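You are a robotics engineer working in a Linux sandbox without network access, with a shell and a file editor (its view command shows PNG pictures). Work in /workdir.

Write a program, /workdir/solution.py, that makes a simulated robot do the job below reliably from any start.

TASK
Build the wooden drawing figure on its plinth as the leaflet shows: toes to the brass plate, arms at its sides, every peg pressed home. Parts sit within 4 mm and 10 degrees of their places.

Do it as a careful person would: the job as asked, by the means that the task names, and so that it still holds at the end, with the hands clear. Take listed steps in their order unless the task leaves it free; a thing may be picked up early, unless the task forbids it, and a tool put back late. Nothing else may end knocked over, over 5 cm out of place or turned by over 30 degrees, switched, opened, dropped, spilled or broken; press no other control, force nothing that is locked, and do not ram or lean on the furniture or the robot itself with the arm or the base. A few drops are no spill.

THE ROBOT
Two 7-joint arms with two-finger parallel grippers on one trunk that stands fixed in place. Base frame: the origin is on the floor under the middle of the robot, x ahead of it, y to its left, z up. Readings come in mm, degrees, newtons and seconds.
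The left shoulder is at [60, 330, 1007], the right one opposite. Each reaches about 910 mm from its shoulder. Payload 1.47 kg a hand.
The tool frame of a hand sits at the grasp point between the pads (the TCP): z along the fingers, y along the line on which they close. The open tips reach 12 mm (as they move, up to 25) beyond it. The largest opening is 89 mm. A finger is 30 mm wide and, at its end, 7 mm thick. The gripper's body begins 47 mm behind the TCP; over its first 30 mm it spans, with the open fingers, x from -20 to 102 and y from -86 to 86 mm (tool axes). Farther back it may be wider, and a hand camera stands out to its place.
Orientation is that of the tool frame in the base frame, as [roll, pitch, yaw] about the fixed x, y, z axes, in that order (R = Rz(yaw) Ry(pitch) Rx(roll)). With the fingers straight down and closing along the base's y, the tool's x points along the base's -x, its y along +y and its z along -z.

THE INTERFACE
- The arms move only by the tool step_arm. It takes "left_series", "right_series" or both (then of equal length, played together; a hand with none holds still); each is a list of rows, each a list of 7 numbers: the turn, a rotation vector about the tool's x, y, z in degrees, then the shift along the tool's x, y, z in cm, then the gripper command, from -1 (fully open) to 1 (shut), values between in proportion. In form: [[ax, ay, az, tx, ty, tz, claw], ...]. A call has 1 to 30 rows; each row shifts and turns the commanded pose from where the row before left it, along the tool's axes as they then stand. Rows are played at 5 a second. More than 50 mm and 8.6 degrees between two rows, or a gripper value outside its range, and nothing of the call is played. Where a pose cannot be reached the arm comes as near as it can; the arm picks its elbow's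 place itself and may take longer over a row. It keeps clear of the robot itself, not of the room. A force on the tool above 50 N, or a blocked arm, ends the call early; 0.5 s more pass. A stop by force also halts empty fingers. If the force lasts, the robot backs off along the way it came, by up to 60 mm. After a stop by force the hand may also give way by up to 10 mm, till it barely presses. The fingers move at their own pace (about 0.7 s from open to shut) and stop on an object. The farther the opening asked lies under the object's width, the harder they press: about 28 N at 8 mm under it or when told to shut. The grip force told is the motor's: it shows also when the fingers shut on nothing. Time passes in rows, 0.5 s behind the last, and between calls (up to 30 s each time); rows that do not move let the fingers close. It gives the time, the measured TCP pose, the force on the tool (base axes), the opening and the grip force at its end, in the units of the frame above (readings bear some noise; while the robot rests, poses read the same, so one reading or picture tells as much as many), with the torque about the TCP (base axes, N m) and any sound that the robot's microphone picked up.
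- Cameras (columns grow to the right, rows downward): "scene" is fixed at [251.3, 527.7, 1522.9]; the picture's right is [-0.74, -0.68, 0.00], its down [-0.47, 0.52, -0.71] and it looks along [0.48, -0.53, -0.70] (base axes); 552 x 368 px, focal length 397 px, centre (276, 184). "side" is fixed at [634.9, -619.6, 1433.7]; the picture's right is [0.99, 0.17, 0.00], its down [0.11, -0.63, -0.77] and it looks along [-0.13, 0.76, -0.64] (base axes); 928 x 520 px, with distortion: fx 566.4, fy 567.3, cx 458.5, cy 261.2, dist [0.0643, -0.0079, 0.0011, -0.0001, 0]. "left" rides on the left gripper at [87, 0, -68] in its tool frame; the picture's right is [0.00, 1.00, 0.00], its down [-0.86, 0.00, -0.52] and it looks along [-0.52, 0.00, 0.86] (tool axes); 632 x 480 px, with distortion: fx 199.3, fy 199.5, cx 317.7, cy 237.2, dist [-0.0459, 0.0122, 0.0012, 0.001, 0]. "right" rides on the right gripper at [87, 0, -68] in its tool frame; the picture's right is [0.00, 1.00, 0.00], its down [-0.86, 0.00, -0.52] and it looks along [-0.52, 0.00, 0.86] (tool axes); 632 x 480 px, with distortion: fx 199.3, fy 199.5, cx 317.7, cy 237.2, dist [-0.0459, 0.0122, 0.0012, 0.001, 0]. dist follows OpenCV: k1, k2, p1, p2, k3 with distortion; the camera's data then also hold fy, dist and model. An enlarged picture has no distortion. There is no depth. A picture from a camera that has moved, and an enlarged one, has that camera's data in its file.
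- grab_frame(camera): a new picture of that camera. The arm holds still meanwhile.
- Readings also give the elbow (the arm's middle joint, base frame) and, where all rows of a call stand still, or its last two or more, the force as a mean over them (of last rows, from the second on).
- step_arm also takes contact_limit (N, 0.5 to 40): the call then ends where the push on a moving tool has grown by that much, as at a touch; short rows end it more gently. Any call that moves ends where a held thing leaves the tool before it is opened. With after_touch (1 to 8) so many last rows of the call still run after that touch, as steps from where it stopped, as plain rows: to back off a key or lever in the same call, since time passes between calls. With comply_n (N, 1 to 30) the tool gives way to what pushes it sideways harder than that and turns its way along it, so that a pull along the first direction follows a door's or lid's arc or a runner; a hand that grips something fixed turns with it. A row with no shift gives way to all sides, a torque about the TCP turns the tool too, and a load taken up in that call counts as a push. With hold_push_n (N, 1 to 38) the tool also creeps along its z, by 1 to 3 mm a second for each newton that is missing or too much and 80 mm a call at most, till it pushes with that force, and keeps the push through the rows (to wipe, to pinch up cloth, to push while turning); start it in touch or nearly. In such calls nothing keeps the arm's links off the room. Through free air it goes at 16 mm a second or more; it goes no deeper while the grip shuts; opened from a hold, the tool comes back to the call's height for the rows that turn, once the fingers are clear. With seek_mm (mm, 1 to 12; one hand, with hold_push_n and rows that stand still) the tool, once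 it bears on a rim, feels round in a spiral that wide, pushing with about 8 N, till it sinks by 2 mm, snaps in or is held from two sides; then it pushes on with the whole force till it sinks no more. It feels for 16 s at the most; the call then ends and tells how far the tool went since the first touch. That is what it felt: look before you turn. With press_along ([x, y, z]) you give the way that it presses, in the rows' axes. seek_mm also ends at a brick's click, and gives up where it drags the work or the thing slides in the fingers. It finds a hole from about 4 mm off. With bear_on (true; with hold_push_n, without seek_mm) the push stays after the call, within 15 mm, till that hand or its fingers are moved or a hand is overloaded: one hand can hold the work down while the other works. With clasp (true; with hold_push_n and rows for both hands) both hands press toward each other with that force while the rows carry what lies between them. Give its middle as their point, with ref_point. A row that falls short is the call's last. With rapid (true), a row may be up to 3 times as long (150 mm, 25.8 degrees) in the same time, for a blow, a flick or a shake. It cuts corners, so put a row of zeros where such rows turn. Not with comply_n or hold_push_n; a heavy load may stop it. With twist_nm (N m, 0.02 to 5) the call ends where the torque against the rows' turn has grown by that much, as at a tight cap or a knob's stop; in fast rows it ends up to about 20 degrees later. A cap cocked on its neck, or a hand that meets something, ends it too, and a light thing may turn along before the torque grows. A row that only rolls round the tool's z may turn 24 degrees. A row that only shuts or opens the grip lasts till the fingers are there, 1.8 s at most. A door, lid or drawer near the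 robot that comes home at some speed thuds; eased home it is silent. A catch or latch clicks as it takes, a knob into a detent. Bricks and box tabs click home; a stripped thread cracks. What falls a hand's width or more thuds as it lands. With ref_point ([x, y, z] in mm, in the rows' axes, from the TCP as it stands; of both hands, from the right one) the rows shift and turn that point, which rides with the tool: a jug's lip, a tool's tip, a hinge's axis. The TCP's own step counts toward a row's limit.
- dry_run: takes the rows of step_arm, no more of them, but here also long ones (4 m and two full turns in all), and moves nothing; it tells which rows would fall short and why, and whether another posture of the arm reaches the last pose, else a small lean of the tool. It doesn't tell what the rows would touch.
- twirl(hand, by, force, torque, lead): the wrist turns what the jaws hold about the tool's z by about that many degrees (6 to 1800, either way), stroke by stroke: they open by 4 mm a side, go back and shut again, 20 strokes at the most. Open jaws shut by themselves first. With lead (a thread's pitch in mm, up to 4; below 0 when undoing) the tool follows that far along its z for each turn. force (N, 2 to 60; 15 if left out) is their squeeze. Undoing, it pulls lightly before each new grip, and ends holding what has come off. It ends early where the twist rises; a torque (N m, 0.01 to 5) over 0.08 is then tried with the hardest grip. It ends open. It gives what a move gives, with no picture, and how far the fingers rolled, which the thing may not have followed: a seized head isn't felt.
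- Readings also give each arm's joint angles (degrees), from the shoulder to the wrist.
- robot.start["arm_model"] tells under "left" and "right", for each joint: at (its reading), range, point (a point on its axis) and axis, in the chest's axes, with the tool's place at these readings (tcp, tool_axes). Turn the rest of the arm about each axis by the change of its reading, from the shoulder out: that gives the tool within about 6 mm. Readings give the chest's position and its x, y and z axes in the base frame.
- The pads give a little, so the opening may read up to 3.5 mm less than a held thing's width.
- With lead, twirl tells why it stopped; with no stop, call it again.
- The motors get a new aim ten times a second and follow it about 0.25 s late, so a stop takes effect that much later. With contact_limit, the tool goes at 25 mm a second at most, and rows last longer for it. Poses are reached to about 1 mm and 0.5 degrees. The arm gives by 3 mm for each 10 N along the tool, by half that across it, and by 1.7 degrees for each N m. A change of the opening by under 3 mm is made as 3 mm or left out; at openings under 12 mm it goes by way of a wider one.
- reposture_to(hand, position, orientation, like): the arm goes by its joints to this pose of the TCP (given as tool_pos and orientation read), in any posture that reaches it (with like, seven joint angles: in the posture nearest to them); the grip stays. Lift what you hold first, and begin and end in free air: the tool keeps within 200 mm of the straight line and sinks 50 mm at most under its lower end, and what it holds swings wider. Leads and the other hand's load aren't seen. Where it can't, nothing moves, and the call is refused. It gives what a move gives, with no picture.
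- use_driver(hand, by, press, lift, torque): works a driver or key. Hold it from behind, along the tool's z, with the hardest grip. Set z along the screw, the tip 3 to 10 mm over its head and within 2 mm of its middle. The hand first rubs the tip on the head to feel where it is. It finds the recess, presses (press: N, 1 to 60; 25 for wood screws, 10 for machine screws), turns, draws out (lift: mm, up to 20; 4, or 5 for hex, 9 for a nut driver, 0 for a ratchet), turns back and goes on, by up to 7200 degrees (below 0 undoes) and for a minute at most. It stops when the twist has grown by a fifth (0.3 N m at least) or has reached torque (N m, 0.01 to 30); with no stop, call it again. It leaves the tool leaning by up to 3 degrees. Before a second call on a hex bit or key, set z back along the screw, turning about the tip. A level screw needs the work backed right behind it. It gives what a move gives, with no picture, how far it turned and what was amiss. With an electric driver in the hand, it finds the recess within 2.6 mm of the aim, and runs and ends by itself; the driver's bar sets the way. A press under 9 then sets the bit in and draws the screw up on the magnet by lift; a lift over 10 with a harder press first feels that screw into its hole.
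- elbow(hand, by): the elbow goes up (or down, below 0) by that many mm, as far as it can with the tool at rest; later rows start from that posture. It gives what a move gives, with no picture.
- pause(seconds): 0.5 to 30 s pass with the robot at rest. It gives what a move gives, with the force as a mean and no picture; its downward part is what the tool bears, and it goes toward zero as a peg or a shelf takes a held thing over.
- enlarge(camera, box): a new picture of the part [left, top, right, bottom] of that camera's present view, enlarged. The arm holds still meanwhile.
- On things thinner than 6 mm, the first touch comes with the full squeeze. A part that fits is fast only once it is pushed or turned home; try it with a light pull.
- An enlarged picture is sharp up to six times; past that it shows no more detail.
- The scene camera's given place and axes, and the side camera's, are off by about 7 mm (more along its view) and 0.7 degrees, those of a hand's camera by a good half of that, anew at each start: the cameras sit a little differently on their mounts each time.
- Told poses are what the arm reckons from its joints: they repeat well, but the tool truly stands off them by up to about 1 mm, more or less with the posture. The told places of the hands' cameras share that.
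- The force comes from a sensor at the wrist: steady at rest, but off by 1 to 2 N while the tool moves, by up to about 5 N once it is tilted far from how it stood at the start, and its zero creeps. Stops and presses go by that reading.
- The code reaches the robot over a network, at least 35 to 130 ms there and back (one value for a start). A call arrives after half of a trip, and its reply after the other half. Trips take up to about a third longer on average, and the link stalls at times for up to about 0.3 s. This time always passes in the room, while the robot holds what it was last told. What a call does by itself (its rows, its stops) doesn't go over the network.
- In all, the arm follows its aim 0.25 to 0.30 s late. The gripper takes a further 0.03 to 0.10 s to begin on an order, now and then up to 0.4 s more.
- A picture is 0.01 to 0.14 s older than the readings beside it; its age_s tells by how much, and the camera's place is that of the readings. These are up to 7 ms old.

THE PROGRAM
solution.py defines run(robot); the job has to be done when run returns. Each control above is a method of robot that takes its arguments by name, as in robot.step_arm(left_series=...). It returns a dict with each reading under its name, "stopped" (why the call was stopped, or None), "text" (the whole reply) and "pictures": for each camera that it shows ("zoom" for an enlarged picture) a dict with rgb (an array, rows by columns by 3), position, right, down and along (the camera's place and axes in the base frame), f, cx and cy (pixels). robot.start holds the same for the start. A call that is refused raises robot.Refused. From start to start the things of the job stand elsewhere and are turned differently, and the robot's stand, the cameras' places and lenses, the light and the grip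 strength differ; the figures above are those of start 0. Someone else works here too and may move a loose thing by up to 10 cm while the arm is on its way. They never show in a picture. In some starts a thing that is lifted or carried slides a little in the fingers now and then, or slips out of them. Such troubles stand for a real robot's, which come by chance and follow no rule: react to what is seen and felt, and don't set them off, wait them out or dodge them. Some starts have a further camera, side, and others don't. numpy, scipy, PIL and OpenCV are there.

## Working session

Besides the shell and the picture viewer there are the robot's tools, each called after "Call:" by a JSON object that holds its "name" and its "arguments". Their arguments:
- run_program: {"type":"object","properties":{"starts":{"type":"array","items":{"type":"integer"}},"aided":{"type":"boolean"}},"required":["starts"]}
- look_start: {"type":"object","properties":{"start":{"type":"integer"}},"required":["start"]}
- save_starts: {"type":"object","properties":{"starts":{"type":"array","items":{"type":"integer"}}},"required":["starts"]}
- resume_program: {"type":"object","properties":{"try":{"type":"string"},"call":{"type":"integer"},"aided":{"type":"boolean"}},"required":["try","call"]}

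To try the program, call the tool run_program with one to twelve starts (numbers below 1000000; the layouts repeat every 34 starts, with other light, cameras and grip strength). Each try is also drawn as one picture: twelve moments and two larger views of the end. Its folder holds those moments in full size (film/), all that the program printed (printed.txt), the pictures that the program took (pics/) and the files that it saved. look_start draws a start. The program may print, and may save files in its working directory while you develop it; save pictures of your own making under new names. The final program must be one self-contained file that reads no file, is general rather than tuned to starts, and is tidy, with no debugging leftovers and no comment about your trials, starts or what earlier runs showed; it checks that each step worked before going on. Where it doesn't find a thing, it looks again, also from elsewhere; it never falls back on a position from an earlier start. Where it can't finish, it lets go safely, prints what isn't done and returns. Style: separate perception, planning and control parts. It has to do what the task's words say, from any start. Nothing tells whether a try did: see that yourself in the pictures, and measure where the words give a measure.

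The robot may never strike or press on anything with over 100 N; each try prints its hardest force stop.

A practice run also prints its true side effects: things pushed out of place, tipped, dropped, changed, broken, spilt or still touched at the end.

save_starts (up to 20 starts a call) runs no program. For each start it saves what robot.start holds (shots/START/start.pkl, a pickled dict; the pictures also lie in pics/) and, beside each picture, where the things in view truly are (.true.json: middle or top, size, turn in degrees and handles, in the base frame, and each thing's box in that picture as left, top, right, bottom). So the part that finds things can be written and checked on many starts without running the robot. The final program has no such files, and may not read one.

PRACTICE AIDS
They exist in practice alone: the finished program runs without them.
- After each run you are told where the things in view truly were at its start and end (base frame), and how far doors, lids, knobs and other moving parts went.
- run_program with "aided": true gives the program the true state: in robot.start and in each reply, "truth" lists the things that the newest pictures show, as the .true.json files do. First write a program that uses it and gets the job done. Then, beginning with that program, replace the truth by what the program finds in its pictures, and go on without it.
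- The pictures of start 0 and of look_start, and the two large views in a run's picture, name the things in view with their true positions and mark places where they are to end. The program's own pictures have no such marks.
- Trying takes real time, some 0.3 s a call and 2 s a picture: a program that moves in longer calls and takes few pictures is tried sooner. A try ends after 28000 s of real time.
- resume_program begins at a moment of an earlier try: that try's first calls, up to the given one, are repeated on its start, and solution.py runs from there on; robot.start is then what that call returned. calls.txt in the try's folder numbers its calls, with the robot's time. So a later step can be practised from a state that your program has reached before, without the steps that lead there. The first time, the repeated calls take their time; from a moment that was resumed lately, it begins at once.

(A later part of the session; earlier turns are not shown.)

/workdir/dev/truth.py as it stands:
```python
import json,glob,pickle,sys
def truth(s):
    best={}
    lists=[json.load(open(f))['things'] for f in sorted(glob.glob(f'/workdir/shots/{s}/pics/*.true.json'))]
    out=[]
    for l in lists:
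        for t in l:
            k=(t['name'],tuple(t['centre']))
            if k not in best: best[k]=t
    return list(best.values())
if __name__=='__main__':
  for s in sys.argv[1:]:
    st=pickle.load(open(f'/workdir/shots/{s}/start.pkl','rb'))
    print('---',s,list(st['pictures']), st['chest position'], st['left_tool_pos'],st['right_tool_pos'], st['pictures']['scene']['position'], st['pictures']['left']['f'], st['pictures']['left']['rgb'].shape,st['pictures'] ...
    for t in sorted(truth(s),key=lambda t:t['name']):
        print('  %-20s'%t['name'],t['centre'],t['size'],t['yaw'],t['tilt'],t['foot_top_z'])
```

Call:
{"name": "run_program", "arguments": {"starts": [7019,7020,7021,7022,7023,7024,7025,7026,7027,7028]}}

```text
start 7019: the program ran to its end; ended at 1518 s after 1248 calls; force stops 0; side effects: none; picture: runs/094_start7019/film.png
truly, at the start (base frame, mm): figure plinth middle [679.0, 13.0, 749.0], turned 1.0 degrees; wooden pelvis middle [654.0, -160.0, 770.0], turned -85.0 degrees; wooden arm middle [720.0, -165.0, 840.0], turned 95.0 degrees; wooden arm middle [725.0, -224.0, 840.0], turned -85.0 degrees; wooden foot middle [563.0, 238.0, 749.0], turned -50.0 degrees; wooden shin middle [665.0, 220.0, 785.0], turned -90.0 degrees; wooden thigh middle [720.0, 220.0, 786.0], turned -90.0 degrees; wooden foot middle [606.0, 140.0, 764.0], turned -90.0 degrees; wooden shin middle [720.0, 140.0, 785.0], turned -90.0 degrees; wooden thigh middle [558.0, 108.0, 752.0], turned 161.0 degrees; waist ball middle [595.0, -150.0, 763.0], turned -85.0 degrees; wooden chest piece middle [728.0, -305.0, 754.0], turned 89.0 degrees; wooden neck middle [599.0, -205.0, 760.0], turned -85.0 degrees; wooden head middle [604.0, -260.0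, 771.0], turned -85.0 degrees; leg board middle [665.0, 180.0, 748.0], turned -90.0 degrees; trunk board middle [657.0, -200.0, 821.0], turned -85.0 degrees
truly, at the end (base frame, mm): figure plinth middle [678.0, 13.0, 749.0], turned 1.0 degrees; wooden pelvis middle [678.0, 13.0, 923.0], turned 1.0 degrees; wooden arm middle [708.0, 14.0, 956.0], turned 0.0 degrees; wooden arm middle [649.0, 13.0, 956.0], turned 180.0 degrees; wooden foot middle [663.0, 2.0, 765.0], turned 1.0 degrees; wooden shin middle [694.0, 13.0, 808.0], turned -104.0 degrees; wooden thigh middle [695.0, 13.0, 873.0], turned -104.0 degrees; wooden foot middle [694.0, 2.0, 765.0], turned 0.0 degrees; wooden shin middle [662.0, 13.0, 808.0], turned -103.0 degrees; wooden thigh middle [662.0, 13.0, 873.0], turned -134.0 degrees; waist ball middle [678.0, 13.0, 950.0], turned -166.0 degrees; wooden chest piece middle [678.0, 13.0, 991.0], turned -179.0 degrees; wooden neck middle [678.0, 13.0, 1022.0], turned -40.0 degrees; wooden head middle [678.0, 13.0, 1048.0], turned -59.0 degrees
The figure is built.

start 7020: the program ran to its end; ended at 2465 s after 1800 calls; force stops 0; side effects: none; picture: runs/094_start7020/film.png
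truly, at the start (base frame, mm): figure plinth middle [695.0, 46.0, 749.0], turned -2.0 degrees; wooden pelvis middle [674.0, -118.0, 770.0], turned -82.0 degrees; wooden arm middle [741.0, -119.0, 840.0], turned 98.0 degrees; wooden arm middle [750.0, -177.0, 840.0], turned -82.0 degrees; wooden foot middle [606.0, 270.0, 764.0], turned -90.0 degrees; wooden shin middle [665.0, 270.0, 785.0], turned -90.0 degrees; wooden thigh middle [720.0, 270.0, 786.0], turned -90.0 degrees; wooden foot middle [570.0, 204.0, 749.0], turned -75.0 degrees; wooden shin middle [720.0, 190.0, 785.0], turned -90.0 degrees; wooden thigh middle [556.0, 310.0, 752.0], turned 168.0 degrees; waist ball middle [615.0, -111.0, 763.0], turned -82.0 degrees; wooden chest piece middle [699.0, -234.0, 771.0], turned -132.0 degrees; wooden neck middle [623.0, -165.0, 760.0], turned -82.0 degrees; wooden head middle [630.0, -220.0, 771.0], turned -82.0 degrees; leg board middle [665.0, 230.0, 748.0], turned -90.0 degrees; figure leaflet middle [879.0, 219.0, 873.0], turned -89.0 degrees
truly, at the end (base frame, mm): figure plinth middle [694.0, 46.0, 749.0], turned -2.0 degrees; wooden pelvis middle [694.0, 46.0, 923.0], turned -2.0 degrees; wooden arm middle [724.0, 44.0, 956.0], turned -2.0 degrees; wooden arm middle [665.0, 46.0, 956.0], turned 179.0 degrees; wooden foot middle [710.0, 34.0, 765.0], turned -2.0 degrees; wooden shin middle [711.0, 45.0, 808.0], turned -107.0 degrees; wooden thigh middle [711.0, 45.0, 873.0], turned -120.0 degrees; wooden foot middle [679.0, 35.0, 765.0], turned 1.0 degrees; wooden shin middle [678.0, 46.0, 808.0], turned 49.0 degrees; wooden thigh middle [678.0, 46.0, 873.0], turned 132.0 degrees; waist ball middle [694.0, 46.0, 950.0], turned -167.0 degrees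; wooden chest piece middle [694.0, 45.0, 991.0], turned 178.0 degrees; wooden neck middle [694.0, 45.0, 1022.0], turned -76.0 degrees; wooden head middle [695.0, 46.0, 1048.0], turned 13.0 degrees
foot: the left arm was held up: stopped (left hand): the held thing left the tool; the commanded pose is now the measured one
foot: the left arm was held up: stopped (left hand): the held thing left the tool; the commanded pose is now the measured one
shin: the left arm was held up: stopped (left hand): the held thing left the tool; the commanded pose is now the measured one
thigh: the left arm was held up: stopped (left hand): the held thing left the tool; the commanded pose is now the measured one
head: the right arm was held up: stopped (right hand): the held thing left the tool; the commanded pose is now the measured one
The figure is built.

start 7021: the program ran to its end; ended at 1545 s after 1225 calls; force stops 0; side effects: none; picture: runs/094_start7021/film.png
truly, at the start (base frame, mm): figure plinth middle [638.0, 59.0, 749.0], turned 102.0 degrees; wooden pelvis middle [659.0, -124.0, 770.0], turned -88.0 degrees; wooden arm middle [725.0, -133.0, 840.0], turned 92.0 degrees; wooden arm middle [727.0, -192.0, 840.0], turned -88.0 degrees; wooden foot middle [601.0, 278.0, 764.0], turned -89.0 degrees; wooden shin middle [660.0, 279.0, 785.0], turned -89.0 degrees; wooden thigh middle [715.0, 281.0, 786.0], turned -89.0 degrees; wooden foot middle [554.0, 218.0, 749.0], turned 92.0 degrees; wooden shin middle [684.0, 341.0, 749.0], turned 61.0 degrees; wooden thigh middle [662.0, 199.0, 786.0], turned -89.0 degrees; waist ball middle [600.0, -111.0, 763.0], turned -88.0 degrees; wooden chest piece middle [708.0, -281.0, 754.0], turned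 -86.0 degrees; wooden neck middle [553.0, -199.0, 747.0], turned 155.0 degrees; wooden head middle [603.0, -221.0, 771.0], turned -88.0 degrees
truly, at the end (base frame, mm): figure plinth middle [638.0, 59.0, 749.0], turned 102.0 degrees; wooden pelvis middle [638.0, 59.0, 923.0], turned -78.0 degrees; wooden arm middle [632.0, 88.0, 956.0], turned 102.0 degrees; wooden arm middle [644.0, 30.0, 956.0], turned -77.0 degrees; wooden foot middle [652.0, 45.0, 765.0], turned 98.0 degrees; wooden shin middle [641.0, 43.0, 808.0], turned -121.0 degrees; wooden thigh middle [635.0, 75.0, 873.0], turned 177.0 degrees; wooden foot middle [645.0, 76.0, 765.0], turned 99.0 degrees; wooden shin middle [635.0, 75.0, 808.0], turned 118.0 degrees; wooden thigh middle [641.0, 43.0, 873.0], turned -108.0 degrees; waist ball middle [638.0, 59.0, 950.0], turned -48.0 degrees; wooden chest piece middle [638.0, 59.0, 991.0], turned 102.0 degrees; wooden neck middle [638.0, 59.0, 1022.0], turned 94.0 degrees; wooden head middle [638.0, 59.0, 1048.0], turned -63.0 degrees
The figure is built.

start 7022: the program ran to its end; ended at 1512 s after 1261 calls; force stops 0; side effects: none; picture: runs/094_start7022/film.png
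truly, at the start (base frame, mm): figure plinth middle [542.0, -13.0, 749.0], turned -122.0 degrees; wooden pelvis middle [567.0, -164.0, 770.0], turned -95.0 degrees; wooden arm middle [632.0, -180.0, 840.0], turned 85.0 degrees; wooden arm middle [628.0, -239.0, 840.0], turned -95.0 degrees; wooden foot middle [551.0, 300.0, 749.0], turned 22.0 degrees; wooden shin middle [463.0, 214.0, 749.0], turned -165.0 degrees; wooden thigh middle [626.0, 223.0, 786.0], turned -95.0 degrees; wooden foot middle [474.0, 107.0, 749.0], turned -30.0 degrees; wooden shin middle [430.0, 138.0, 749.0], turned -107.0 degrees; wooden thigh middle [564.0, 148.0, 786.0], turned -95.0 degrees; waist ball middle [511.0, -145.0, 763.0], turned -95.0 degrees; wooden chest piece middle [561.0, -249.0, 784.0], turned -95.0 degrees; wooden neck middle [469.0, -177.0, 747.0], turned 111.0 degrees; wooden head middle [502.0, -254.0, 771.0], turned -95.0 degrees; leg board middle [568.0, 188.0, 748.0], turned -95.0 degrees; trunk board middle [564.0, -204.0, 821.0], turned -95.0 degrees
truly, at the end (base frame, mm): figure plinth middle [542.0, -13.0, 749.0], turned -122.0 degrees; wooden pelvis middle [542.0, -13.0, 923.0], turned 59.0 degrees; wooden arm middle [558.0, 13.0, 956.0], turned 58.0 degrees; wooden arm middle [526.0, -38.0, 956.0], turned -122.0 degrees; wooden foot middle [541.0, 6.0, 765.0], turned -122.0 degrees; wooden shin middle [534.0, -27.0, 808.0], turned 179.0 degrees; wooden thigh middle [534.0, -27.0, 873.0], turned -167.0 degrees; wooden foot middle [524.0, -21.0, 765.0], turned -122.0 degrees; wooden shin middle [550.0, 1.0, 808.0], turned 89.0 degrees; wooden thigh middle [551.0, 1.0, 873.0], turned -122.0 degrees; waist ball middle [542.0, -13.0, 950.0], turned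 58.0 degrees; wooden chest piece middle [542.0, -13.0, 991.0], turned -121.0 degrees; wooden neck middle [542.0, -13.0, 1022.0], turned 180.0 degrees; wooden head middle [542.0, -13.0, 1048.0], turned -136.0 degrees; trunk board middle [564.0, -204.0, 821.0], turned -95.0 degrees
The figure is built.

start 7023: the program ran to its end; ended at 1566 s after 1233 calls; force stops 0; side effects: none; picture: runs/094_start7023/film.png
truly, at the start (base frame, mm): figure plinth middle [713.0, -86.0, 749.0], turned -93.0 degrees; wooden pelvis middle [665.0, -210.0, 770.0], turned -90.0 degrees; wooden arm middle [731.0, -220.0, 840.0], turned 90.0 degrees; wooden arm middle [731.0, -280.0, 840.0], turned -90.0 degrees; wooden foot middle [606.0, 170.0, 764.0], turned -90.0 degrees; wooden shin middle [580.0, 230.0, 749.0], turned 101.0 degrees; wooden thigh middle [720.0, 170.0, 786.0], turned -90.0 degrees; wooden foot middle [606.0, 90.0, 764.0], turned -90.0 degrees; wooden shin middle [661.0, 246.0, 749.0], turned 87.0 degrees; wooden thigh middle [615.0, 23.0, 752.0], turned -75.0 degrees; waist ball middle [551.0, -144.0, 755.0], turned -179.0 degrees; wooden chest piece middle [711.0, -348.0, 766.0], turned -19.0 degrees; wooden neck middle [562.0, -219.0, 747.0], turned 96.0 degrees; wooden head middle [607.0, -305.0, 771.0], turned -90.0 degrees
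truly, at the end (base frame, mm): figure plinth middle [713.0, -86.0, 749.0], turned -93.0 degrees; wooden pelvis middle [713.0, -86.0, 923.0], turned 87.0 degrees; wooden arm middle [714.0, -56.0, 956.0], turned 87.0 degrees; wooden arm middle [711.0, -115.0, 956.0], turned -93.0 degrees; wooden foot middle [703.0, -70.0, 765.0], turned -91.0 degrees; wooden shin middle [712.0, -102.0, 808.0], turned -153.0 degrees; wooden thigh middle [713.0, -70.0, 873.0], turned -108.0 degrees; wooden foot middle [701.0, -101.0, 765.0], turned -93.0 degrees; wooden shin middle [713.0, -70.0, 808.0], turned -87.0 degrees; wooden thigh middle [711.0, -102.0, 873.0], turned 39.0 degrees; waist ball middle [713.0, -86.0, 950.0], turned 125.0 degrees; wooden chest piece middle [713.0, -86.0, 991.0], turned 87.0 degrees; wooden neck middle [713.0, -86.0, 1022.0], turned -146.0 degrees; wooden head middle [713.0, -86.0, 1048.0], turned -63.0 degrees
The figure is built.

start 7024: the program ran to its end; ended at 1545 s after 1240 calls; force stops 0; side effects: none; picture: runs/094_start7024/film.png
truly, at the start (base frame, mm): figure plinth middle [663.0, -69.0, 749.0], turned -100.0 degrees; wooden pelvis middle [676.0, -207.0, 770.0], turned -92.0 degrees; wooden arm middle [741.0, -220.0, 840.0], turned 88.0 degrees; wooden arm middle [739.0, -279.0, 840.0], turned -92.0 degrees; wooden foot middle [749.0, 242.0, 749.0], turned -46.0 degrees; wooden shin middle [665.0, 170.0, 785.0], turned -90.0 degrees; wooden thigh middle [768.0, 159.0, 752.0], turned -48.0 degrees; wooden foot middle [606.0, 90.0, 764.0], turned -90.0 degrees; wooden shin middle [720.0, 90.0, 785.0], turned -90.0 degrees; wooden thigh middle [667.0, 239.0, 752.0], turned 93.0 degrees; waist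 ball middle [618.0, -190.0, 763.0], turned -92.0 degrees; wooden chest piece middle [693.0, -345.0, 766.0], turned 7.0 degrees; wooden neck middle [616.0, -245.0, 760.0], turned -92.0 degrees; wooden head middle [614.0, -300.0, 771.0], turned -92.0 degrees; leg board middle [665.0, 130.0, 748.0], turned -90.0 degrees; trunk board middle [674.0, -247.0, 821.0], turned -92.0 degrees
truly, at the end (base frame, mm): figure plinth middle [663.0, -69.0, 749.0], turned -100.0 degrees; wooden pelvis middle [663.0, -70.0, 923.0], turned 80.0 degrees; wooden arm middle [668.0, -40.0, 956.0], turned 79.0 degrees; wooden arm middle [658.0, -99.0, 956.0], turned -100.0 degrees; wooden foot middle [650.0, -83.0, 765.0], turned -100.0 degrees; wooden shin middle [666.0, -54.0, 808.0], turned -115.0 degrees; wooden thigh middle [660.0, -85.0, 873.0], turned 74.0 degrees; wooden foot middle [655.0, -52.0, 765.0], turned -100.0 degrees; wooden shin middle [660.0, -85.0, 808.0], turned -55.0 degrees; wooden thigh middle [666.0, -54.0, 873.0], turned 4.0 degrees; waist ball middle [663.0, -70.0, 950.0], turned 64.0 degrees; wooden chest piece middle [663.0, -70.0, 991.0], turned 81.0 degrees; wooden neck middle [663.0, -70.0, 1022.0], turned -130.0 degrees; wooden head middle [663.0, -70.0, 1048.0], turned -70.0 degrees
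The figure is built.

start 7025: the program ran to its end; ended at 1478 s after 1179 calls; force stops 0; side effects: none; picture: runs/094_start7025/film.png
truly, at the start (base frame, mm): figure plinth middle [635.0, 66.0, 749.0], turned -174.0 degrees; wooden pelvis middle [615.0, -67.0, 770.0], turned -87.0 degrees; wooden arm middle [682.0, -74.0, 840.0], turned 93.0 degrees; wooden arm middle [686.0, -133.0, 840.0], turned -87.0 degrees; wooden foot middle [691.0, 375.0, 749.0], turned -170.0 degrees; wooden shin middle [615.0, 320.0, 785.0], turned -90.0 degrees; wooden thigh middle [670.0, 320.0, 786.0], turned -90.0 degrees; wooden foot middle [556.0, 240.0, 764.0], turned -90.0 degrees; wooden shin middle [670.0, 240.0, 785.0], turned -90.0 degrees; wooden thigh middle [615.0, 240.0, 786.0], turned -90.0 degrees; waist ball middle [557.0, -56.0, 763.0], turned -87.0 degrees; wooden chest piece middle [634.0, -174.0, 771.0], turned -133.0 degrees; wooden neck middle [560.0, -111.0, 760.0], turned -87.0 degrees; wooden head middle [563.0, -165.0, 771.0], turned -87.0 degrees; trunk board middle [618.0, -107.0, 821.0], turned -87.0 degrees
truly, at the end (base frame, mm): figure plinth middle [635.0, 66.0, 749.0], turned -174.0 degrees; wooden pelvis middle [635.0, 66.0, 923.0], turned 7.0 degrees; wooden arm middle [665.0, 70.0, 956.0], turned 8.0 degrees; wooden arm middle [605.0, 63.0, 956.0], turned -174.0 degrees; wooden foot middle [618.0, 75.0, 765.0], turned -175.0 degrees; wooden shin middle [651.0, 68.0, 808.0], turned -112.0 degrees; wooden thigh middle [619.0, 64.0, 873.0], turned -53.0 degrees; wooden foot middle [650.0, 79.0, 765.0], turned -171.0 degrees; wooden shin middle [619.0, 64.0, 808.0], turned -39.0 degrees; wooden thigh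 middle [651.0, 68.0, 873.0], turned -99.0 degrees; waist ball middle [635.0, 66.0, 950.0], turned -113.0 degrees; wooden chest piece middle [635.0, 66.0, 991.0], turned -173.0 degrees; wooden neck middle [635.0, 66.0, 1022.0], turned 172.0 degrees; wooden head middle [635.0, 66.0, 1048.0], turned -55.0 degrees
The figure is built.

start 7026: the program ran to its end; ended at 1756 s after 1402 calls; force stops 0; side effects: none; picture: runs/094_start7026/film.png
truly, at the start (base frame, mm): figure plinth middle [656.0, -81.0, 749.0], turned -87.0 degrees; wooden pelvis middle [616.0, -211.0, 770.0], turned -88.0 degrees; wooden arm middle [682.0, -219.0, 840.0], turned 92.0 degrees; wooden arm middle [684.0, -278.0, 840.0], turned -88.0 degrees; wooden foot middle [612.0, 241.0, 749.0], turned 22.0 degrees; wooden shin middle [531.0, 35.0, 749.0], turned 48.0 degrees; wooden thigh middle [670.0, 170.0, 786.0], turned -90.0 degrees; wooden foot middle [502.0, 116.0, 749.0], turned 136.0 degrees; wooden shin middle [670.0, 90.0, 785.0], turned -90.0 degrees; wooden thigh middle [615.0, 90.0, 786.0], turned -90.0 degrees; waist ball middle [558.0, -198.0, 763.0], turned -88.0 degrees; wooden chest piece middle [653.0, -358.0, 754.0], turned -78.0 degrees; wooden neck middle [560.0, -253.0, 760.0], turned -88.0 degrees; wooden head middle [561.0, -308.0, 771.0], turned -88.0 degrees; trunk board middle [617.0, -251.0, 821.0], turned -88.0 degrees; leg board middle [615.0, 130.0, 748.0], turned -90.0 degrees
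truly, at the end (base frame, mm): figure plinth middle [656.0, -81.0, 749.0], turned -87.0 degrees; wooden pelvis middle [656.0, -81.0, 923.0], turned 93.0 degrees; wooden arm middle [655.0, -51.0, 956.0], turned 93.0 degrees; wooden arm middle [658.0, -111.0, 956.0], turned -88.0 degrees; wooden foot middle [646.0, -97.0, 765.0], turned -90.0 degrees; wooden shin middle [655.0, -65.0, 808.0], turned 138.0 degrees; wooden thigh middle [655.0, -65.0, 873.0], turned -132.0 degrees; wooden foot middle [644.0, -65.0, 765.0], turned -92.0 degrees; wooden shin middle [657.0, -97.0, 808.0], turned -115.0 degrees; wooden thigh middle [657.0, -97.0, 873.0], turned -102.0 degrees; waist ball middle [656.0, -81.0, 950.0], turned -43.0 degrees; wooden chest piece middle [656.0, -81.0, 991.0], turned -87.0 degrees; wooden neck middle [656.0, -81.0, 1022.0], turned -57.0 degrees; wooden head middle [656.0, -81.0, 1048.0], turned -58.0 degrees
neck: it can't be placed from this grip
The figure is built.

start 7027: the program ran to its end; ended at 1668 s after 1358 calls; force stops 0; side effects: none; picture: runs/094_start7027/film.png
truly, at the start (base frame, mm): figure plinth middle [704.0, -13.0, 749.0], turned -88.0 degrees; wooden pelvis middle [665.0, -160.0, 770.0], turned -90.0 degrees; wooden arm middle [731.0, -170.0, 840.0], turned 90.0 degrees; wooden arm middle [731.0, -230.0, 840.0], turned -90.0 degrees; wooden foot middle [606.0, 220.0, 764.0], turned -90.0 degrees; wooden shin middle [665.0, 220.0, 785.0], turned -90.0 degrees; wooden thigh middle [720.0, 220.0, 786.0], turned -90.0 degrees; wooden foot middle [576.0, 276.0, 750.0], turned 111.0 degrees; wooden shin middle [591.0, 80.0, 749.0], turned 101.0 degrees; wooden thigh middle [733.0, 285.0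, 752.0], turned 98.0 degrees; waist ball middle [534.0, -106.0, 754.0], turned -65.0 degrees; wooden chest piece middle [682.0, -311.0, 754.0], turned 84.0 degrees; wooden neck middle [607.0, -200.0, 760.0], turned -90.0 degrees; wooden head middle [607.0, -255.0, 771.0], turned -90.0 degrees; trunk board middle [665.0, -200.0, 821.0], turned -90.0 degrees
truly, at the end (base frame, mm): figure plinth middle [704.0, -13.0, 749.0], turned -88.0 degrees; wooden pelvis middle [704.0, -13.0, 923.0], turned 92.0 degrees; wooden arm middle [702.0, 17.0, 956.0], turned 92.0 degrees; wooden arm middle [705.0, -43.0, 956.0], turned -89.0 degrees; wooden foot middle [693.0, -29.0, 765.0], turned -92.0 degrees; wooden shin middle [704.0, -29.0, 808.0], turned -102.0 degrees; wooden thigh middle [704.0, -29.0, 873.0], turned -103.0 degrees; wooden foot middle [692.0, 2.0, 765.0], turned -88.0 degrees; wooden shin middle [703.0, 3.0, 808.0], turned 118.0 degrees; wooden thigh middle [703.0, 3.0, 873.0], turned 121.0 degrees; waist ball middle [704.0, -13.0, 950.0], turned 135.0 degrees; wooden chest piece middle [704.0, -13.0, 991.0], turned 93.0 degrees; wooden neck middle [704.0, -13.0, 1022.0], turned -74.0 degrees; wooden head middle [704.0, -13.0, 1048.0], turned -73.0 degrees
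thigh: the fingers met something on their way down
The figure is built.

start 7028: the program ran to its end; ended at 3598 s after 2845 calls; force stops 0; side effects: none; picture: runs/094_start7028/film.png
truly, at the start (base frame, mm): figure plinth middle [551.0, 86.0, 749.0], turned -11.0 degrees; wooden pelvis middle [568.0, -69.0, 770.0], turned -86.0 degrees; wooden arm middle [635.0, -76.0, 840.0], turned 94.0 degrees; wooden arm middle [638.0, -135.0, 840.0], turned -86.0 degrees; wooden foot middle [518.0, 412.0, 749.0], turned 85.0 degrees; wooden shin middle [565.0, 320.0, 785.0], turned -90.0 degrees; wooden thigh middle [620.0, 320.0, 786.0], turned -90.0 degrees; wooden foot middle [506.0, 240.0, 764.0], turned -90.0 degrees; wooden shin middle [645.0, 381.0, 749.0], turned 69.0 degrees; wooden thigh middle [565.0, 240.0, 786.0], turned -90.0 degrees; waist ball middle [461.0, -100.0, 754.0], turned -37.0 degrees; wooden chest piece middle [620.0, -227.0, 754.0], turned 110.0 degrees; wooden neck middle [533.0, -17.0, 747.0], turned -91.0 degrees; wooden head middle [516.0, -168.0, 771.0], turned -86.0 degrees; trunk board middle [571.0, -109.0, 821.0], turned -86.0 degrees; leg board middle [565.0, 280.0, 748.0], turned -90.0 degrees
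truly, at the end (base frame, mm): figure plinth middle [551.0, 86.0, 749.0], turned -11.0 degrees; wooden pelvis middle [551.0, 86.0, 923.0], turned -11.0 degrees; wooden arm middle [637.0, -82.0, 840.0], turned 94.0 degrees; wooden arm middle [640.0, -141.0, 840.0], turned -88.0 degrees; wooden foot middle [533.0, 79.0, 765.0], turned -12.0 degrees; wooden shin middle [567.0, 83.0, 808.0], turned -131.0 degrees; wooden thigh middle [536.0, 89.0, 873.0], turned -86.0 degrees; wooden foot middle [565.0, 72.0, 765.0], turned -11.0 degrees; wooden shin middle [536.0, 89.0, 808.0], turned -154.0 degrees; wooden thigh middle [567.0, 83.0, 873.0], turned -116.0 degrees; waist ball middle [551.0, 86.0, 950.0], turned 95.0 degrees; wooden chest piece middle [551.0, 86.0, 991.0], turned 169.0 degrees; wooden neck middle [170.0, -88.0, 53.0], turned -16.0 degrees; wooden head middle [519.0, -174.0, 771.0], turned -86.0 degrees; leg board middle [565.0, 280.0, 748.0], turned -90.0 degrees
neck: the fingers did not take it as planned
neck: the right arm was held up: stopped (right hand): the held thing left the tool; the commanded pose is now the measured one
neck: it was not found
neck: it was not found
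neck: it was not found
neck: it was not found
neck: it was not found
Not done. neck: not pressed into its place; left arm: not pressed into its place; right arm: not pressed into its place; head: not pressed into its place.
```

View /workdir/runs/094_start7028/film.png

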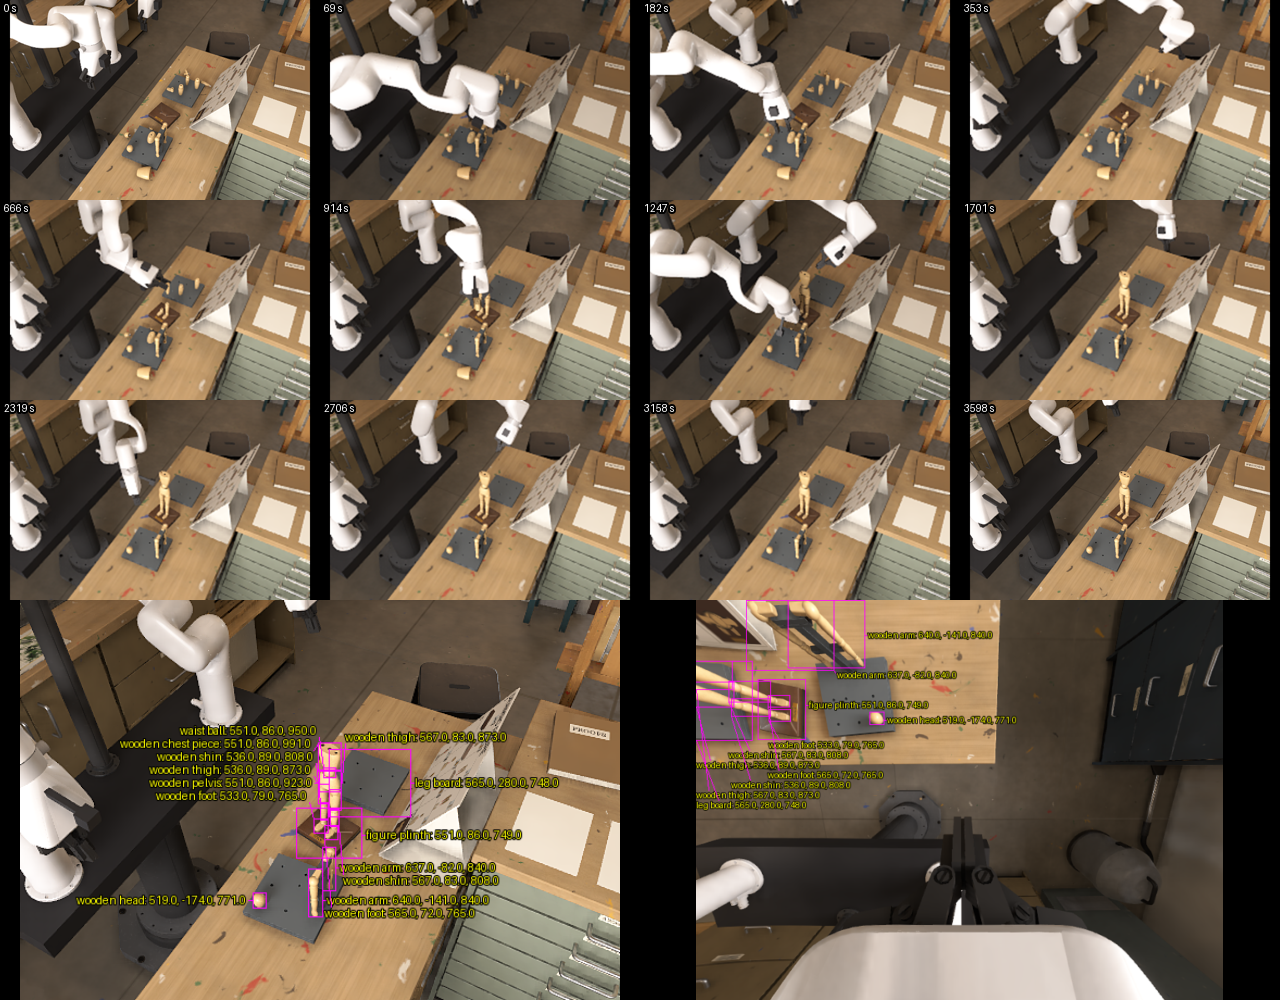

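```bash
cd /workdir; ls runs/094_start7028 | head -20; ls dev; cat runs/094_start7028/printed.txt; grep -n "left the tool" runs/094_start70*/calls.txt | cut -c1-400; wc -l runs/094_start7028/calls.txt; head -5 runs/094_start7028/calls.txt | cut -c1-300
```

```text
calls.txt
film
film.png
pics
printed.txt
solution.py
base.py
c1.py
c2.py
c3.py
c5.py
c6.py
c7.py
c8.py
c9.py
calib.py
carries.pkl
carry.py
carry2.py
ctl0.py
data.py
dbg.py
e1.py
e10.py
e11.py
e2.py
e3.py
e4.py
e5.py
e6.py
e7.py
e8.py
e9.py
ed.py
fake.py
feet.py
fitc.py
g1.py
h5.py
kin.py
kin0.py
leaf.py
lg.sh
lib.py
load.py
ly.py
lying.pkl
m1.py
m2.py
m3.py
mc.py
mc2.py
mk.sh
mont.py
ov.py
p1.py
p2.py
p3.py
p4.py
p5.py
p6.py
p7.py
pp.py
q1.py
q2.py
q3.py
q4.py
q5.py
q6.py
q7.py
r1.py
r2.py
r3.py
r4.py
r6018.py
r6018b.py
rect.py
reg.py
res2.py
s10.py
s11.py
s12.py
s13.py
s14.py
s9.py
sb.sh
scenes.pkl
seq.py
src_v7
stops.py
stub.py
summ.py
t1.py
t2.py
t3.py
t4.py
t5.py
t6.py
thigh.py
thigh2.py
truth.py
wo.py
wo2.py
wo3.py
x1.py
x2.py
x3.py
x4.py
x5.py
x6.py
x7.py
x8.py
x9.py
y1.py
y2.py
neck: the fingers did not take it as planned
neck: the right arm was held up: stopped (right hand): the held thing left the tool; the commanded pose is now the measured one
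neck: it was not found
neck: it was not found
neck: it was not found
neck: it was not found
neck: it was not found
Not done. neck: not pressed into its place; left arm: not pressed into its place; right arm: not pressed into its place; head: not pressed into its place.
2845 runs/094_start7028/calls.txt
1 2.5 s reposture_to
2 3.9 s reposture_to
3 5.4 s reposture_to
4 6.9 s reposture_to
5 8.3 s reposture_to
```

```bash
cd /workdir && cat dev/summ.py | head -40; cat dev/seq.py | head -30; ls runs/094_start7028/pics | wc -l; ls runs/094_start7028/pics | sed -n 1,12p; cat runs/094_start7028/pics/$(ls runs/094_start7028/pics | grep json | sed -n 20p); awk '$2>1200 && $2<1800' runs/094_start7028/calls.txt | awk '{printf "%s:%s:%s ", $1,$2,substr($4,1,4)}'
```

```text
import sys,pickle
sys.path.insert(0,'/workdir/dev')
from truth import truth
for s in range(34):
    st=pickle.load(open(f'/workdir/shots/{s}/start.pkl','rb'))
    T=truth(s)
    print('---',s,'side' in st['pictures'], len(T), st['pictures']['scene']['position'], end=' ')
    for t in T:
        if t['name'] in('figure plinth','trunk board','leg board'): print(t['name'][:6],t['centre'][:2],t['yaw'],end=' ')
    print()
    for t in sorted(T,key=lambda t:t['name']):
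        if t['name'] in('figure plinth','trunk board','leg board'): continue
        if t['tilt']!=0 or t['foot_top_z'][0] not in (749,767,757) : print('       %-20s'%t['name'],t['centre'],t['yaw'],t['tilt'],t['foot_top_z'])
import sys,json,glob,os,numpy as np
run,a,b=sys.argv[1],float(sys.argv[2]),float(sys.argv[3])
d='/workdir/runs/'+run
pics=iter(sorted(glob.glob(d+'/pics/*_zoom.json'),key=lambda f:int(os.path.basename(f).split('_')[0])))
out=[]
for l in open(d+'/calls.txt'):
    p=l.split();s='%s:%.0f:%s'%(p[0],float(p[1]),p[3][:4])
    if p[3]=='enlarge':
        f=next(pics);s+=' #%s %s\n'%(os.path.basename(f).split('_')[0],np.round(json.load(open(f))['position']).astype(int))
    if a<float(p[1])<b: out.append(s)
print(' '.join(out))
688
000_left.json
000_left.png
000_right.json
000_right.png
000_scene.json
000_scene.png
000_side.json
000_side.png
017_zoom.json
017_zoom.png
027_zoom.json
027_zoom.png
{"position": [542.7, -112.2, 845.2], "right": [-0.9947, -0.1023, 0.0048], "down": [-0.0604, 0.6235, 0.7795], "along": [-0.0827, 0.7751, -0.6264], "f": 1054.0, "cx": 317.5, "cy": 364.7, "age_s": 0.035}940:1201.2:repo 941:1202.6:repo 942:1204.1:repo 943:1205.0:step 944:1205.1:enla 945:1206.3:repo 946:1207.8:repo 947:1209.2:repo 948:1210.6:repo 949:1212.0:repo 950:1213.5:repo 951:1214.9:repo 952:1216.0:repo 953:1217.1:repo 954:1218.0:step 955:1218.1:enla 956:1220.4:step 957:1221.4:step 958:1223.3:step 959:1224.3:step 960:1225.4:step 961:1226.4:step 962:1227.5:step 963:1228.5:step 964:1229.6:step 965:1230.6:step 966:1232.5:step 967:1233.5:step 968:1235.0:step 969:1235.1:enla 970:1235.2:enla 971:1238.9:step 972:1240.1:repo 973:1241.1:repo 974:1242.3:repo 975:1243.5:repo 976:1244.8:repo 977:1245.6:step 978:1245.7:enla 979:1246.8:step 980:1249.6:step 981:1250.9:step 982:1252.1:step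 983:1253.5:step 984:1254.7:repo 985:1256.6:repo 986:1257.7:repo 987:1258.9:repo 988:1260.0:repo 989:1261.2:repo 990:1262.4:repo 991:1263.8:repo 992:1266.0:repo 993:1267.1:repo 994:1268.0:step 995:1268.1:enla 996:1270.0:repo 997:1271.0:repo 998:1272.4:repo 999:1274.6:repo 1000:1276.0:repo 1001:1277.4:repo 1002:1278.3:step 1003:1278.4:enla 1004:1280.8:step 1005:1283.1:repo 1006:1284.6:repo 1007:1286.9:repo 1008:1289.2:repo 1009:1290.6:repo 1010:1292.3:repo 1011:1293.9:repo 1012:1294.8:step 1013:1294.8:enla 1014:1296.2:repo 1015:1297.5:repo 1016:1298.7:repo 1017:1299.9:repo 1018:1301.1:repo 1019:1302.3:repo 1020:1303.7:repo 1021:1305.1:repo 1022:1306.5:repo 1023:1307.4:step 1024:1307.4:enla 1025:1308.6:repo 1026:1309.8:repo 1027:1311.8:repo 1028:1313.0:repo 1029:1314.6:step 1030:1314.7:enla 1031:1316.1:repo 1032:1317.5:repo 1033:1319.0:repo 1034:1320.3:repo 1035:1321.2:step 1036:1321.3:enla 1037:1322.7:repo 1038:1324.1:repo 1039:1325.5:repo 1040:1326.9:repo 1041:1328.6:repo 1042:1330.1:repo 1043:1331.6:repo 1044:1333.1:repo 1045:1334.0:step 1046:1334.0:enla 1047:1335.2:repo 1048:1336.7:repo 1049:1338.1:repo 1050:1339.6:repo 1051:1341.1:repo 1052:1342.5:repo 1053:1344.0:repo 1054:1344.8:step 1055:1344.9:enla 1056:1346.3:repo 1057:1347.6:repo 1058:1349.0:repo 1059:1349.9:step 1060:1350.0:enla 1061:1351.1:repo 1062:1352.3:repo 1063:1353.8:repo 1064:1355.2:repo 1065:1356.7:repo 1066:1358.2:repo 1067:1359.0:step 1068:1359.1:enla 1069:1372.4:repo 1070:1373.5:repo 1071:1374.9:repo 1072:1376.3:repo 1073:1377.9:repo 1074:1379.3:repo 1075:1380.9:repo 1076:1381.8:step 1077:1381.8:enla 1078:1383.2:repo 1079:1384.7:repo 1080:1386.1:repo 1081:1387.5:repo 1082:1389.0:repo 1083:1390.4:repo 1084:1391.8:repo 1085:1393.2:repo 1086:1394.0:step 1087:1394.1:enla 1088:1397.0:step 1089:1398.3:repo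 1090:1399.6:repo 1091:1400.8:repo 1092:1402.1:repo 1093:1403.3:repo 1094:1404.2:step 1095:1404.3:enla 1096:1405.4:step 1097:1412.0:step 1098:1414.7:step 1099:1417.1:step 1100:1418.4:step 1101:1420.1:step 1102:1422.4:step 1103:1424.1:repo 1104:1425.3:repo 1105:1426.4:repo 1106:1427.6:repo 1107:1428.6:repo 1108:1429.5:repo 1109:1430.5:repo 1110:1431.7:repo 1111:1432.9:repo 1112:1434.2:repo 1113:1435.2:step 1114:1437.5:step 1115:1439.5:repo 1116:1440.7:repo 1117:1441.8:repo 1118:1443.8:repo 1119:1445.2:repo 1120:1446.6:repo 1121:1448.0:repo 1122:1449.4:repo 1123:1450.3:step 1124:1450.4:enla 1125:1451.8:repo 1126:1453.2:repo 1127:1454.6:repo 1128:1456.0:repo 1129:1457.4:repo 1130:1458.8:repo 1131:1459.7:step 1132:1459.8:enla 1133:1461.0:repo 1134:1462.2:repo 1135:1463.4:repo 1136:1465.4:repo 1137:1466.6:repo 1138:1467.4:step 1139:1467.5:enla 1140:1469.1:repo 1141:1470.5:repo 1142:1471.8:repo 1143:1474.0:repo 1144:1474.9:step 1145:1475.0:enla 1146:1476.3:repo 1147:1477.7:repo 1148:1479.1:repo 1149:1480.5:repo 1150:1481.9:repo 1151:1483.4:repo 1152:1485.0:repo 1153:1486.4:repo 1154:1487.2:step 1155:1487.3:enla 1156:1488.9:repo 1157:1490.5:repo 1158:1492.0:repo 1159:1493.5:repo 1160:1495.0:repo 1161:1495.9:step 1162:1496.0:enla 1163:1497.3:repo 1164:1498.5:repo 1165:1499.7:repo 1166:1501.7:repo 1167:1502.9:repo 1168:1504.5:step 1169:1504.6:enla 1170:1506.2:repo 1171:1507.8:repo 1172:1509.3:repo 1173:1510.5:repo 1174:1511.4:step 1175:1511.4:enla 1176:1532.4:repo 1177:1533.7:repo 1178:1534.9:repo 1179:1536.1:repo 1180:1537.0:step 1181:1537.1:enla 1182:1538.6:repo 1183:1540.3:repo 1184:1541.8:repo 1185:1542.6:step 1186:1542.7:enla 1187:1544.9:repo 1188:1546.0:repo 1189:1547.4:repo 1190:1548.6:repo 1191:1549.8:repo 1192:1551.8:repo 1193:1553.0:repo 1194:1554.4:repo 1195:1555.8:repo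 1196:1557.0:repo 1197:1558.2:repo 1198:1559.4:repo 1199:1560.8:repo 1200:1561.6:step 1201:1561.7:enla 1202:1563.1:repo 1203:1564.3:repo 1204:1565.4:repo 1205:1566.9:repo 1206:1568.3:repo 1207:1569.8:repo 1208:1571.2:repo 1209:1572.1:step 1210:1572.2:enla 1211:1574.1:repo 1212:1575.3:repo 1213:1576.7:repo 1214:1577.8:repo 1215:1579.0:repo 1216:1580.1:repo 1217:1581.3:repo 1218:1582.2:step 1219:1582.2:enla 1220:1583.7:repo 1221:1585.2:repo 1222:1586.6:repo 1223:1588.0:repo 1224:1588.8:step 1225:1588.9:enla 1226:1590.4:repo 1227:1591.6:repo 1228:1593.7:repo 1229:1594.8:repo 1230:1596.2:repo 1231:1597.1:step 1232:1597.2:enla 1233:1599.5:repo 1234:1600.8:repo 1235:1602.4:repo 1236:1603.9:repo 1237:1604.8:step 1238:1604.8:enla 1239:1606.5:repo 1240:1607.9:repo 1241:1609.2:repo 1242:1610.1:step 1243:1610.2:enla 1244:1611.6:repo 1245:1613.0:repo 1246:1614.4:repo 1247:1615.3:step 1248:1615.4:enla 1249:1617.0:repo 1250:1618.4:repo 1251:1620.7:repo 1252:1622.3:step 1253:1622.4:enla 1254:1623.7:repo 1255:1625.0:repo 1256:1626.2:repo 1257:1627.7:repo 1258:1628.7:repo 1259:1629.5:step 1260:1629.6:enla 1261:1631.3:repo 1262:1632.4:repo 1263:1633.7:repo 1264:1634.8:repo 1265:1636.9:repo 1266:1638.1:repo 1267:1639.3:repo 1268:1641.3:repo 1269:1642.5:repo 1270:1644.5:repo 1271:1646.5:repo 1272:1647.3:step 1273:1647.4:enla 1274:1648.8:repo 1275:1650.0:repo 1276:1651.3:repo 1277:1652.6:repo 1278:1653.4:step 1279:1653.5:enla 1280:1656.0:repo 1281:1657.4:repo 1282:1658.9:repo 1283:1660.3:repo 1284:1662.3:repo 1285:1663.6:repo 1286:1664.9:repo 1287:1666.2:repo 1288:1667.4:repo 1289:1668.5:repo 1290:1669.4:step 1291:1669.5:enla 1292:1671.0:repo 1293:1672.5:repo 1294:1673.9:repo 1295:1675.4:repo 1296:1676.2:step 1297:1676.3:enla 1298:1677.8:repo 1299:1679.1:repo 1300:1680.4:repo 1301:1681.7:repo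 1302:1683.0:repo 1303:1683.8:step 1304:1683.9:enla 1305:1685.2:repo 1306:1686.4:repo 1307:1687.6:repo 1308:1688.8:repo 1309:1690.0:repo 1310:1691.2:repo 1311:1692.0:step 1312:1692.1:enla 1313:1693.5:repo 1314:1694.8:repo 1315:1696.0:repo 1316:1697.3:repo 1317:1698.1:step 1318:1698.2:enla 1319:1699.8:repo 1320:1701.2:repo 1321:1702.6:repo 1322:1704.0:repo 1323:1704.8:step 1324:1704.9:enla 1325:1706.7:repo 1326:1708.2:repo 1327:1709.7:repo 1328:1711.2:repo 1329:1712.7:repo 1330:1714.2:repo 1331:1715.0:step 1332:1715.1:enla 1333:1716.6:repo 1334:1718.1:repo 1335:1719.6:repo 1336:1721.1:repo 1337:1722.5:repo 1338:1723.7:repo 1339:1724.9:repo 1340:1725.8:step 1341:1725.8:enla 1342:1727.6:repo 1343:1729.0:repo 1344:1730.4:repo 1345:1731.7:repo 1346:1733.1:repo 1347:1734.5:repo 1348:1735.6:repo 1349:1736.8:repo 1350:1737.7:step 1351:1737.8:enla 1352:1739.0:repo 1353:1740.3:repo 1354:1741.7:repo 1355:1743.0:repo 1356:1744.6:repo 1357:1745.9:repo 1358:1747.3:repo 1359:1748.2:step 1360:1748.2:enla 1361:1750.7:step 1362:1752.1:repo 1363:1753.5:repo 1364:1754.9:repo 1365:1755.7:step 1366:1755.8:enla 1367:1757.4:repo 1368:1758.9:repo 1369:1760.4:repo 1370:1761.9:repo 1371:1763.4:repo 1372:1764.9:repo 1373:1766.7:repo 1374:1767.8:repo 1375:1769.4:step 1376:1769.5:enla 1377:1770.9:repo 1378:1772.2:repo 1379:1773.6:repo 1380:1774.5:step 1381:1774.6:enla 1382:1776.3:repo 1383:1777.8:repo 1384:1779.3:repo 1385:1780.2:step 1386:1780.2:enla 1387:1781.8:repo 1388:1783.3:repo 1389:1784.8:repo 1390:1787.0:repo 1391:1788.5:repo 1392:1789.9:repo 1393:1791.4:repo 1394:1792.8:repo 1395:1793.7:step 1396:1793.8:enla 1397:1795.3:repo 1398:1796.8:repo 1399:1798.4:repo 1400:1799.9:repo 
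```

```bash
cd /workdir && python3 dev/seq.py 094_start7028 1236 1470 | sed 's/[0-9]*:[0-9]*:repo /r/g' ; cat dev/mont.py | head -20
```

```text
971:1239:step rrrrr977:1246:step 978:1246:enla #1037 [ 543 -112  845]
 979:1247:step 980:1250:step 981:1251:step 982:1252:step 983:1254:step rrrrrrrrrr994:1268:step 995:1268:enla #1055 [590 -16 909]
 rrrrrr1002:1278:step 1003:1278:enla #1063 [402 -16 859]
 1004:1281:step rrrrrrr1012:1295:step 1013:1295:enla #1073 [ 413   73 1084]
 rrrrrrrrr1023:1307:step 1024:1307:enla #1084 [ 674   56 1074]
 rrrr1029:1315:step 1030:1315:enla #1091 [ 646  335 1078]
 rrrr1035:1321:step 1036:1321:enla #1097 [ 427  410 1057]
 rrrrrrrr1045:1334:step 1046:1334:enla #1107 [ 408  -94 1037]
 rrrrrrr1054:1345:step 1055:1345:enla #1116 [ 670  -74 1071]
 rrr1059:1350:step 1060:1350:enla #1121 [ 624 -301 1102]
 rrrrrr1067:1359:step 1068:1359:enla #1129 [ 434 -438 1056]
 rrrrrrr1076:1382:step 1077:1382:enla #1138 [589  -1 909]
 rrrrrrrr1086:1394:step 1087:1394:enla #1149 [413 -64 858]
 1088:1397:step rrrrr1094:1404:step 1095:1404:enla #1157 [ 535   44 1049]
 1096:1405:step 1097:1412:step 1098:1415:step 1099:1417:step 1100:1418:step 1101:1420:step 1102:1422:step rrrrrrrrrr1113:1435:step 1114:1438:step rrrrrrrr1123:1450:step 1124:1450:enla #1186 [ 388   97 1098]
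 rrrrrr1131:1460:step 1132:1460:enla #1195 [ 662   27 1125]
 rrrrr1138:1467:step 1139:1468:enla #1202 [ 604  330 1086]
 1140:1469:repo
import sys,pickle,numpy as np,cv2
from PIL import Image
def mont(ims,cols,out,w=None):
    if w: ims=[cv2.resize(i,(w,int(i.shape[0]*w/i.shape[1])),interpolation=cv2.INTER_AREA if w<i.shape[1] else cv2.INTER_CUBIC) for i in ims]
    H=max(i.shape[0] for i in ims);W=max(i.shape[1] for i in ims)
    rows=(len(ims)+cols-1)//cols
    M=np.zeros((rows*H,cols*W,3),np.uint8)
    for k,i in enumerate(ims):
        M[k//cols*H:k//cols*H+i.shape[0],k%cols*W:k%cols*W+i.shape[1]]=i
    Image.fromarray(M).save(out)
if __name__=='__main__':
    ims=[]
    for s in range(34):
        st=pickle.load(open(f'/workdir/shots/{s}/start.pkl','rb'))
        i=st['pictures']['scene']['rgb'].copy()
        cv2.putText(i,str(s),(5,30),0,1,(255,0,0),2)
        ims.append(i)
    mont(ims[:16],4,'/workdir/pics/m0.png',440)
    mont(ims[16:],4,'/workdir/pics/m1.png',440)
```

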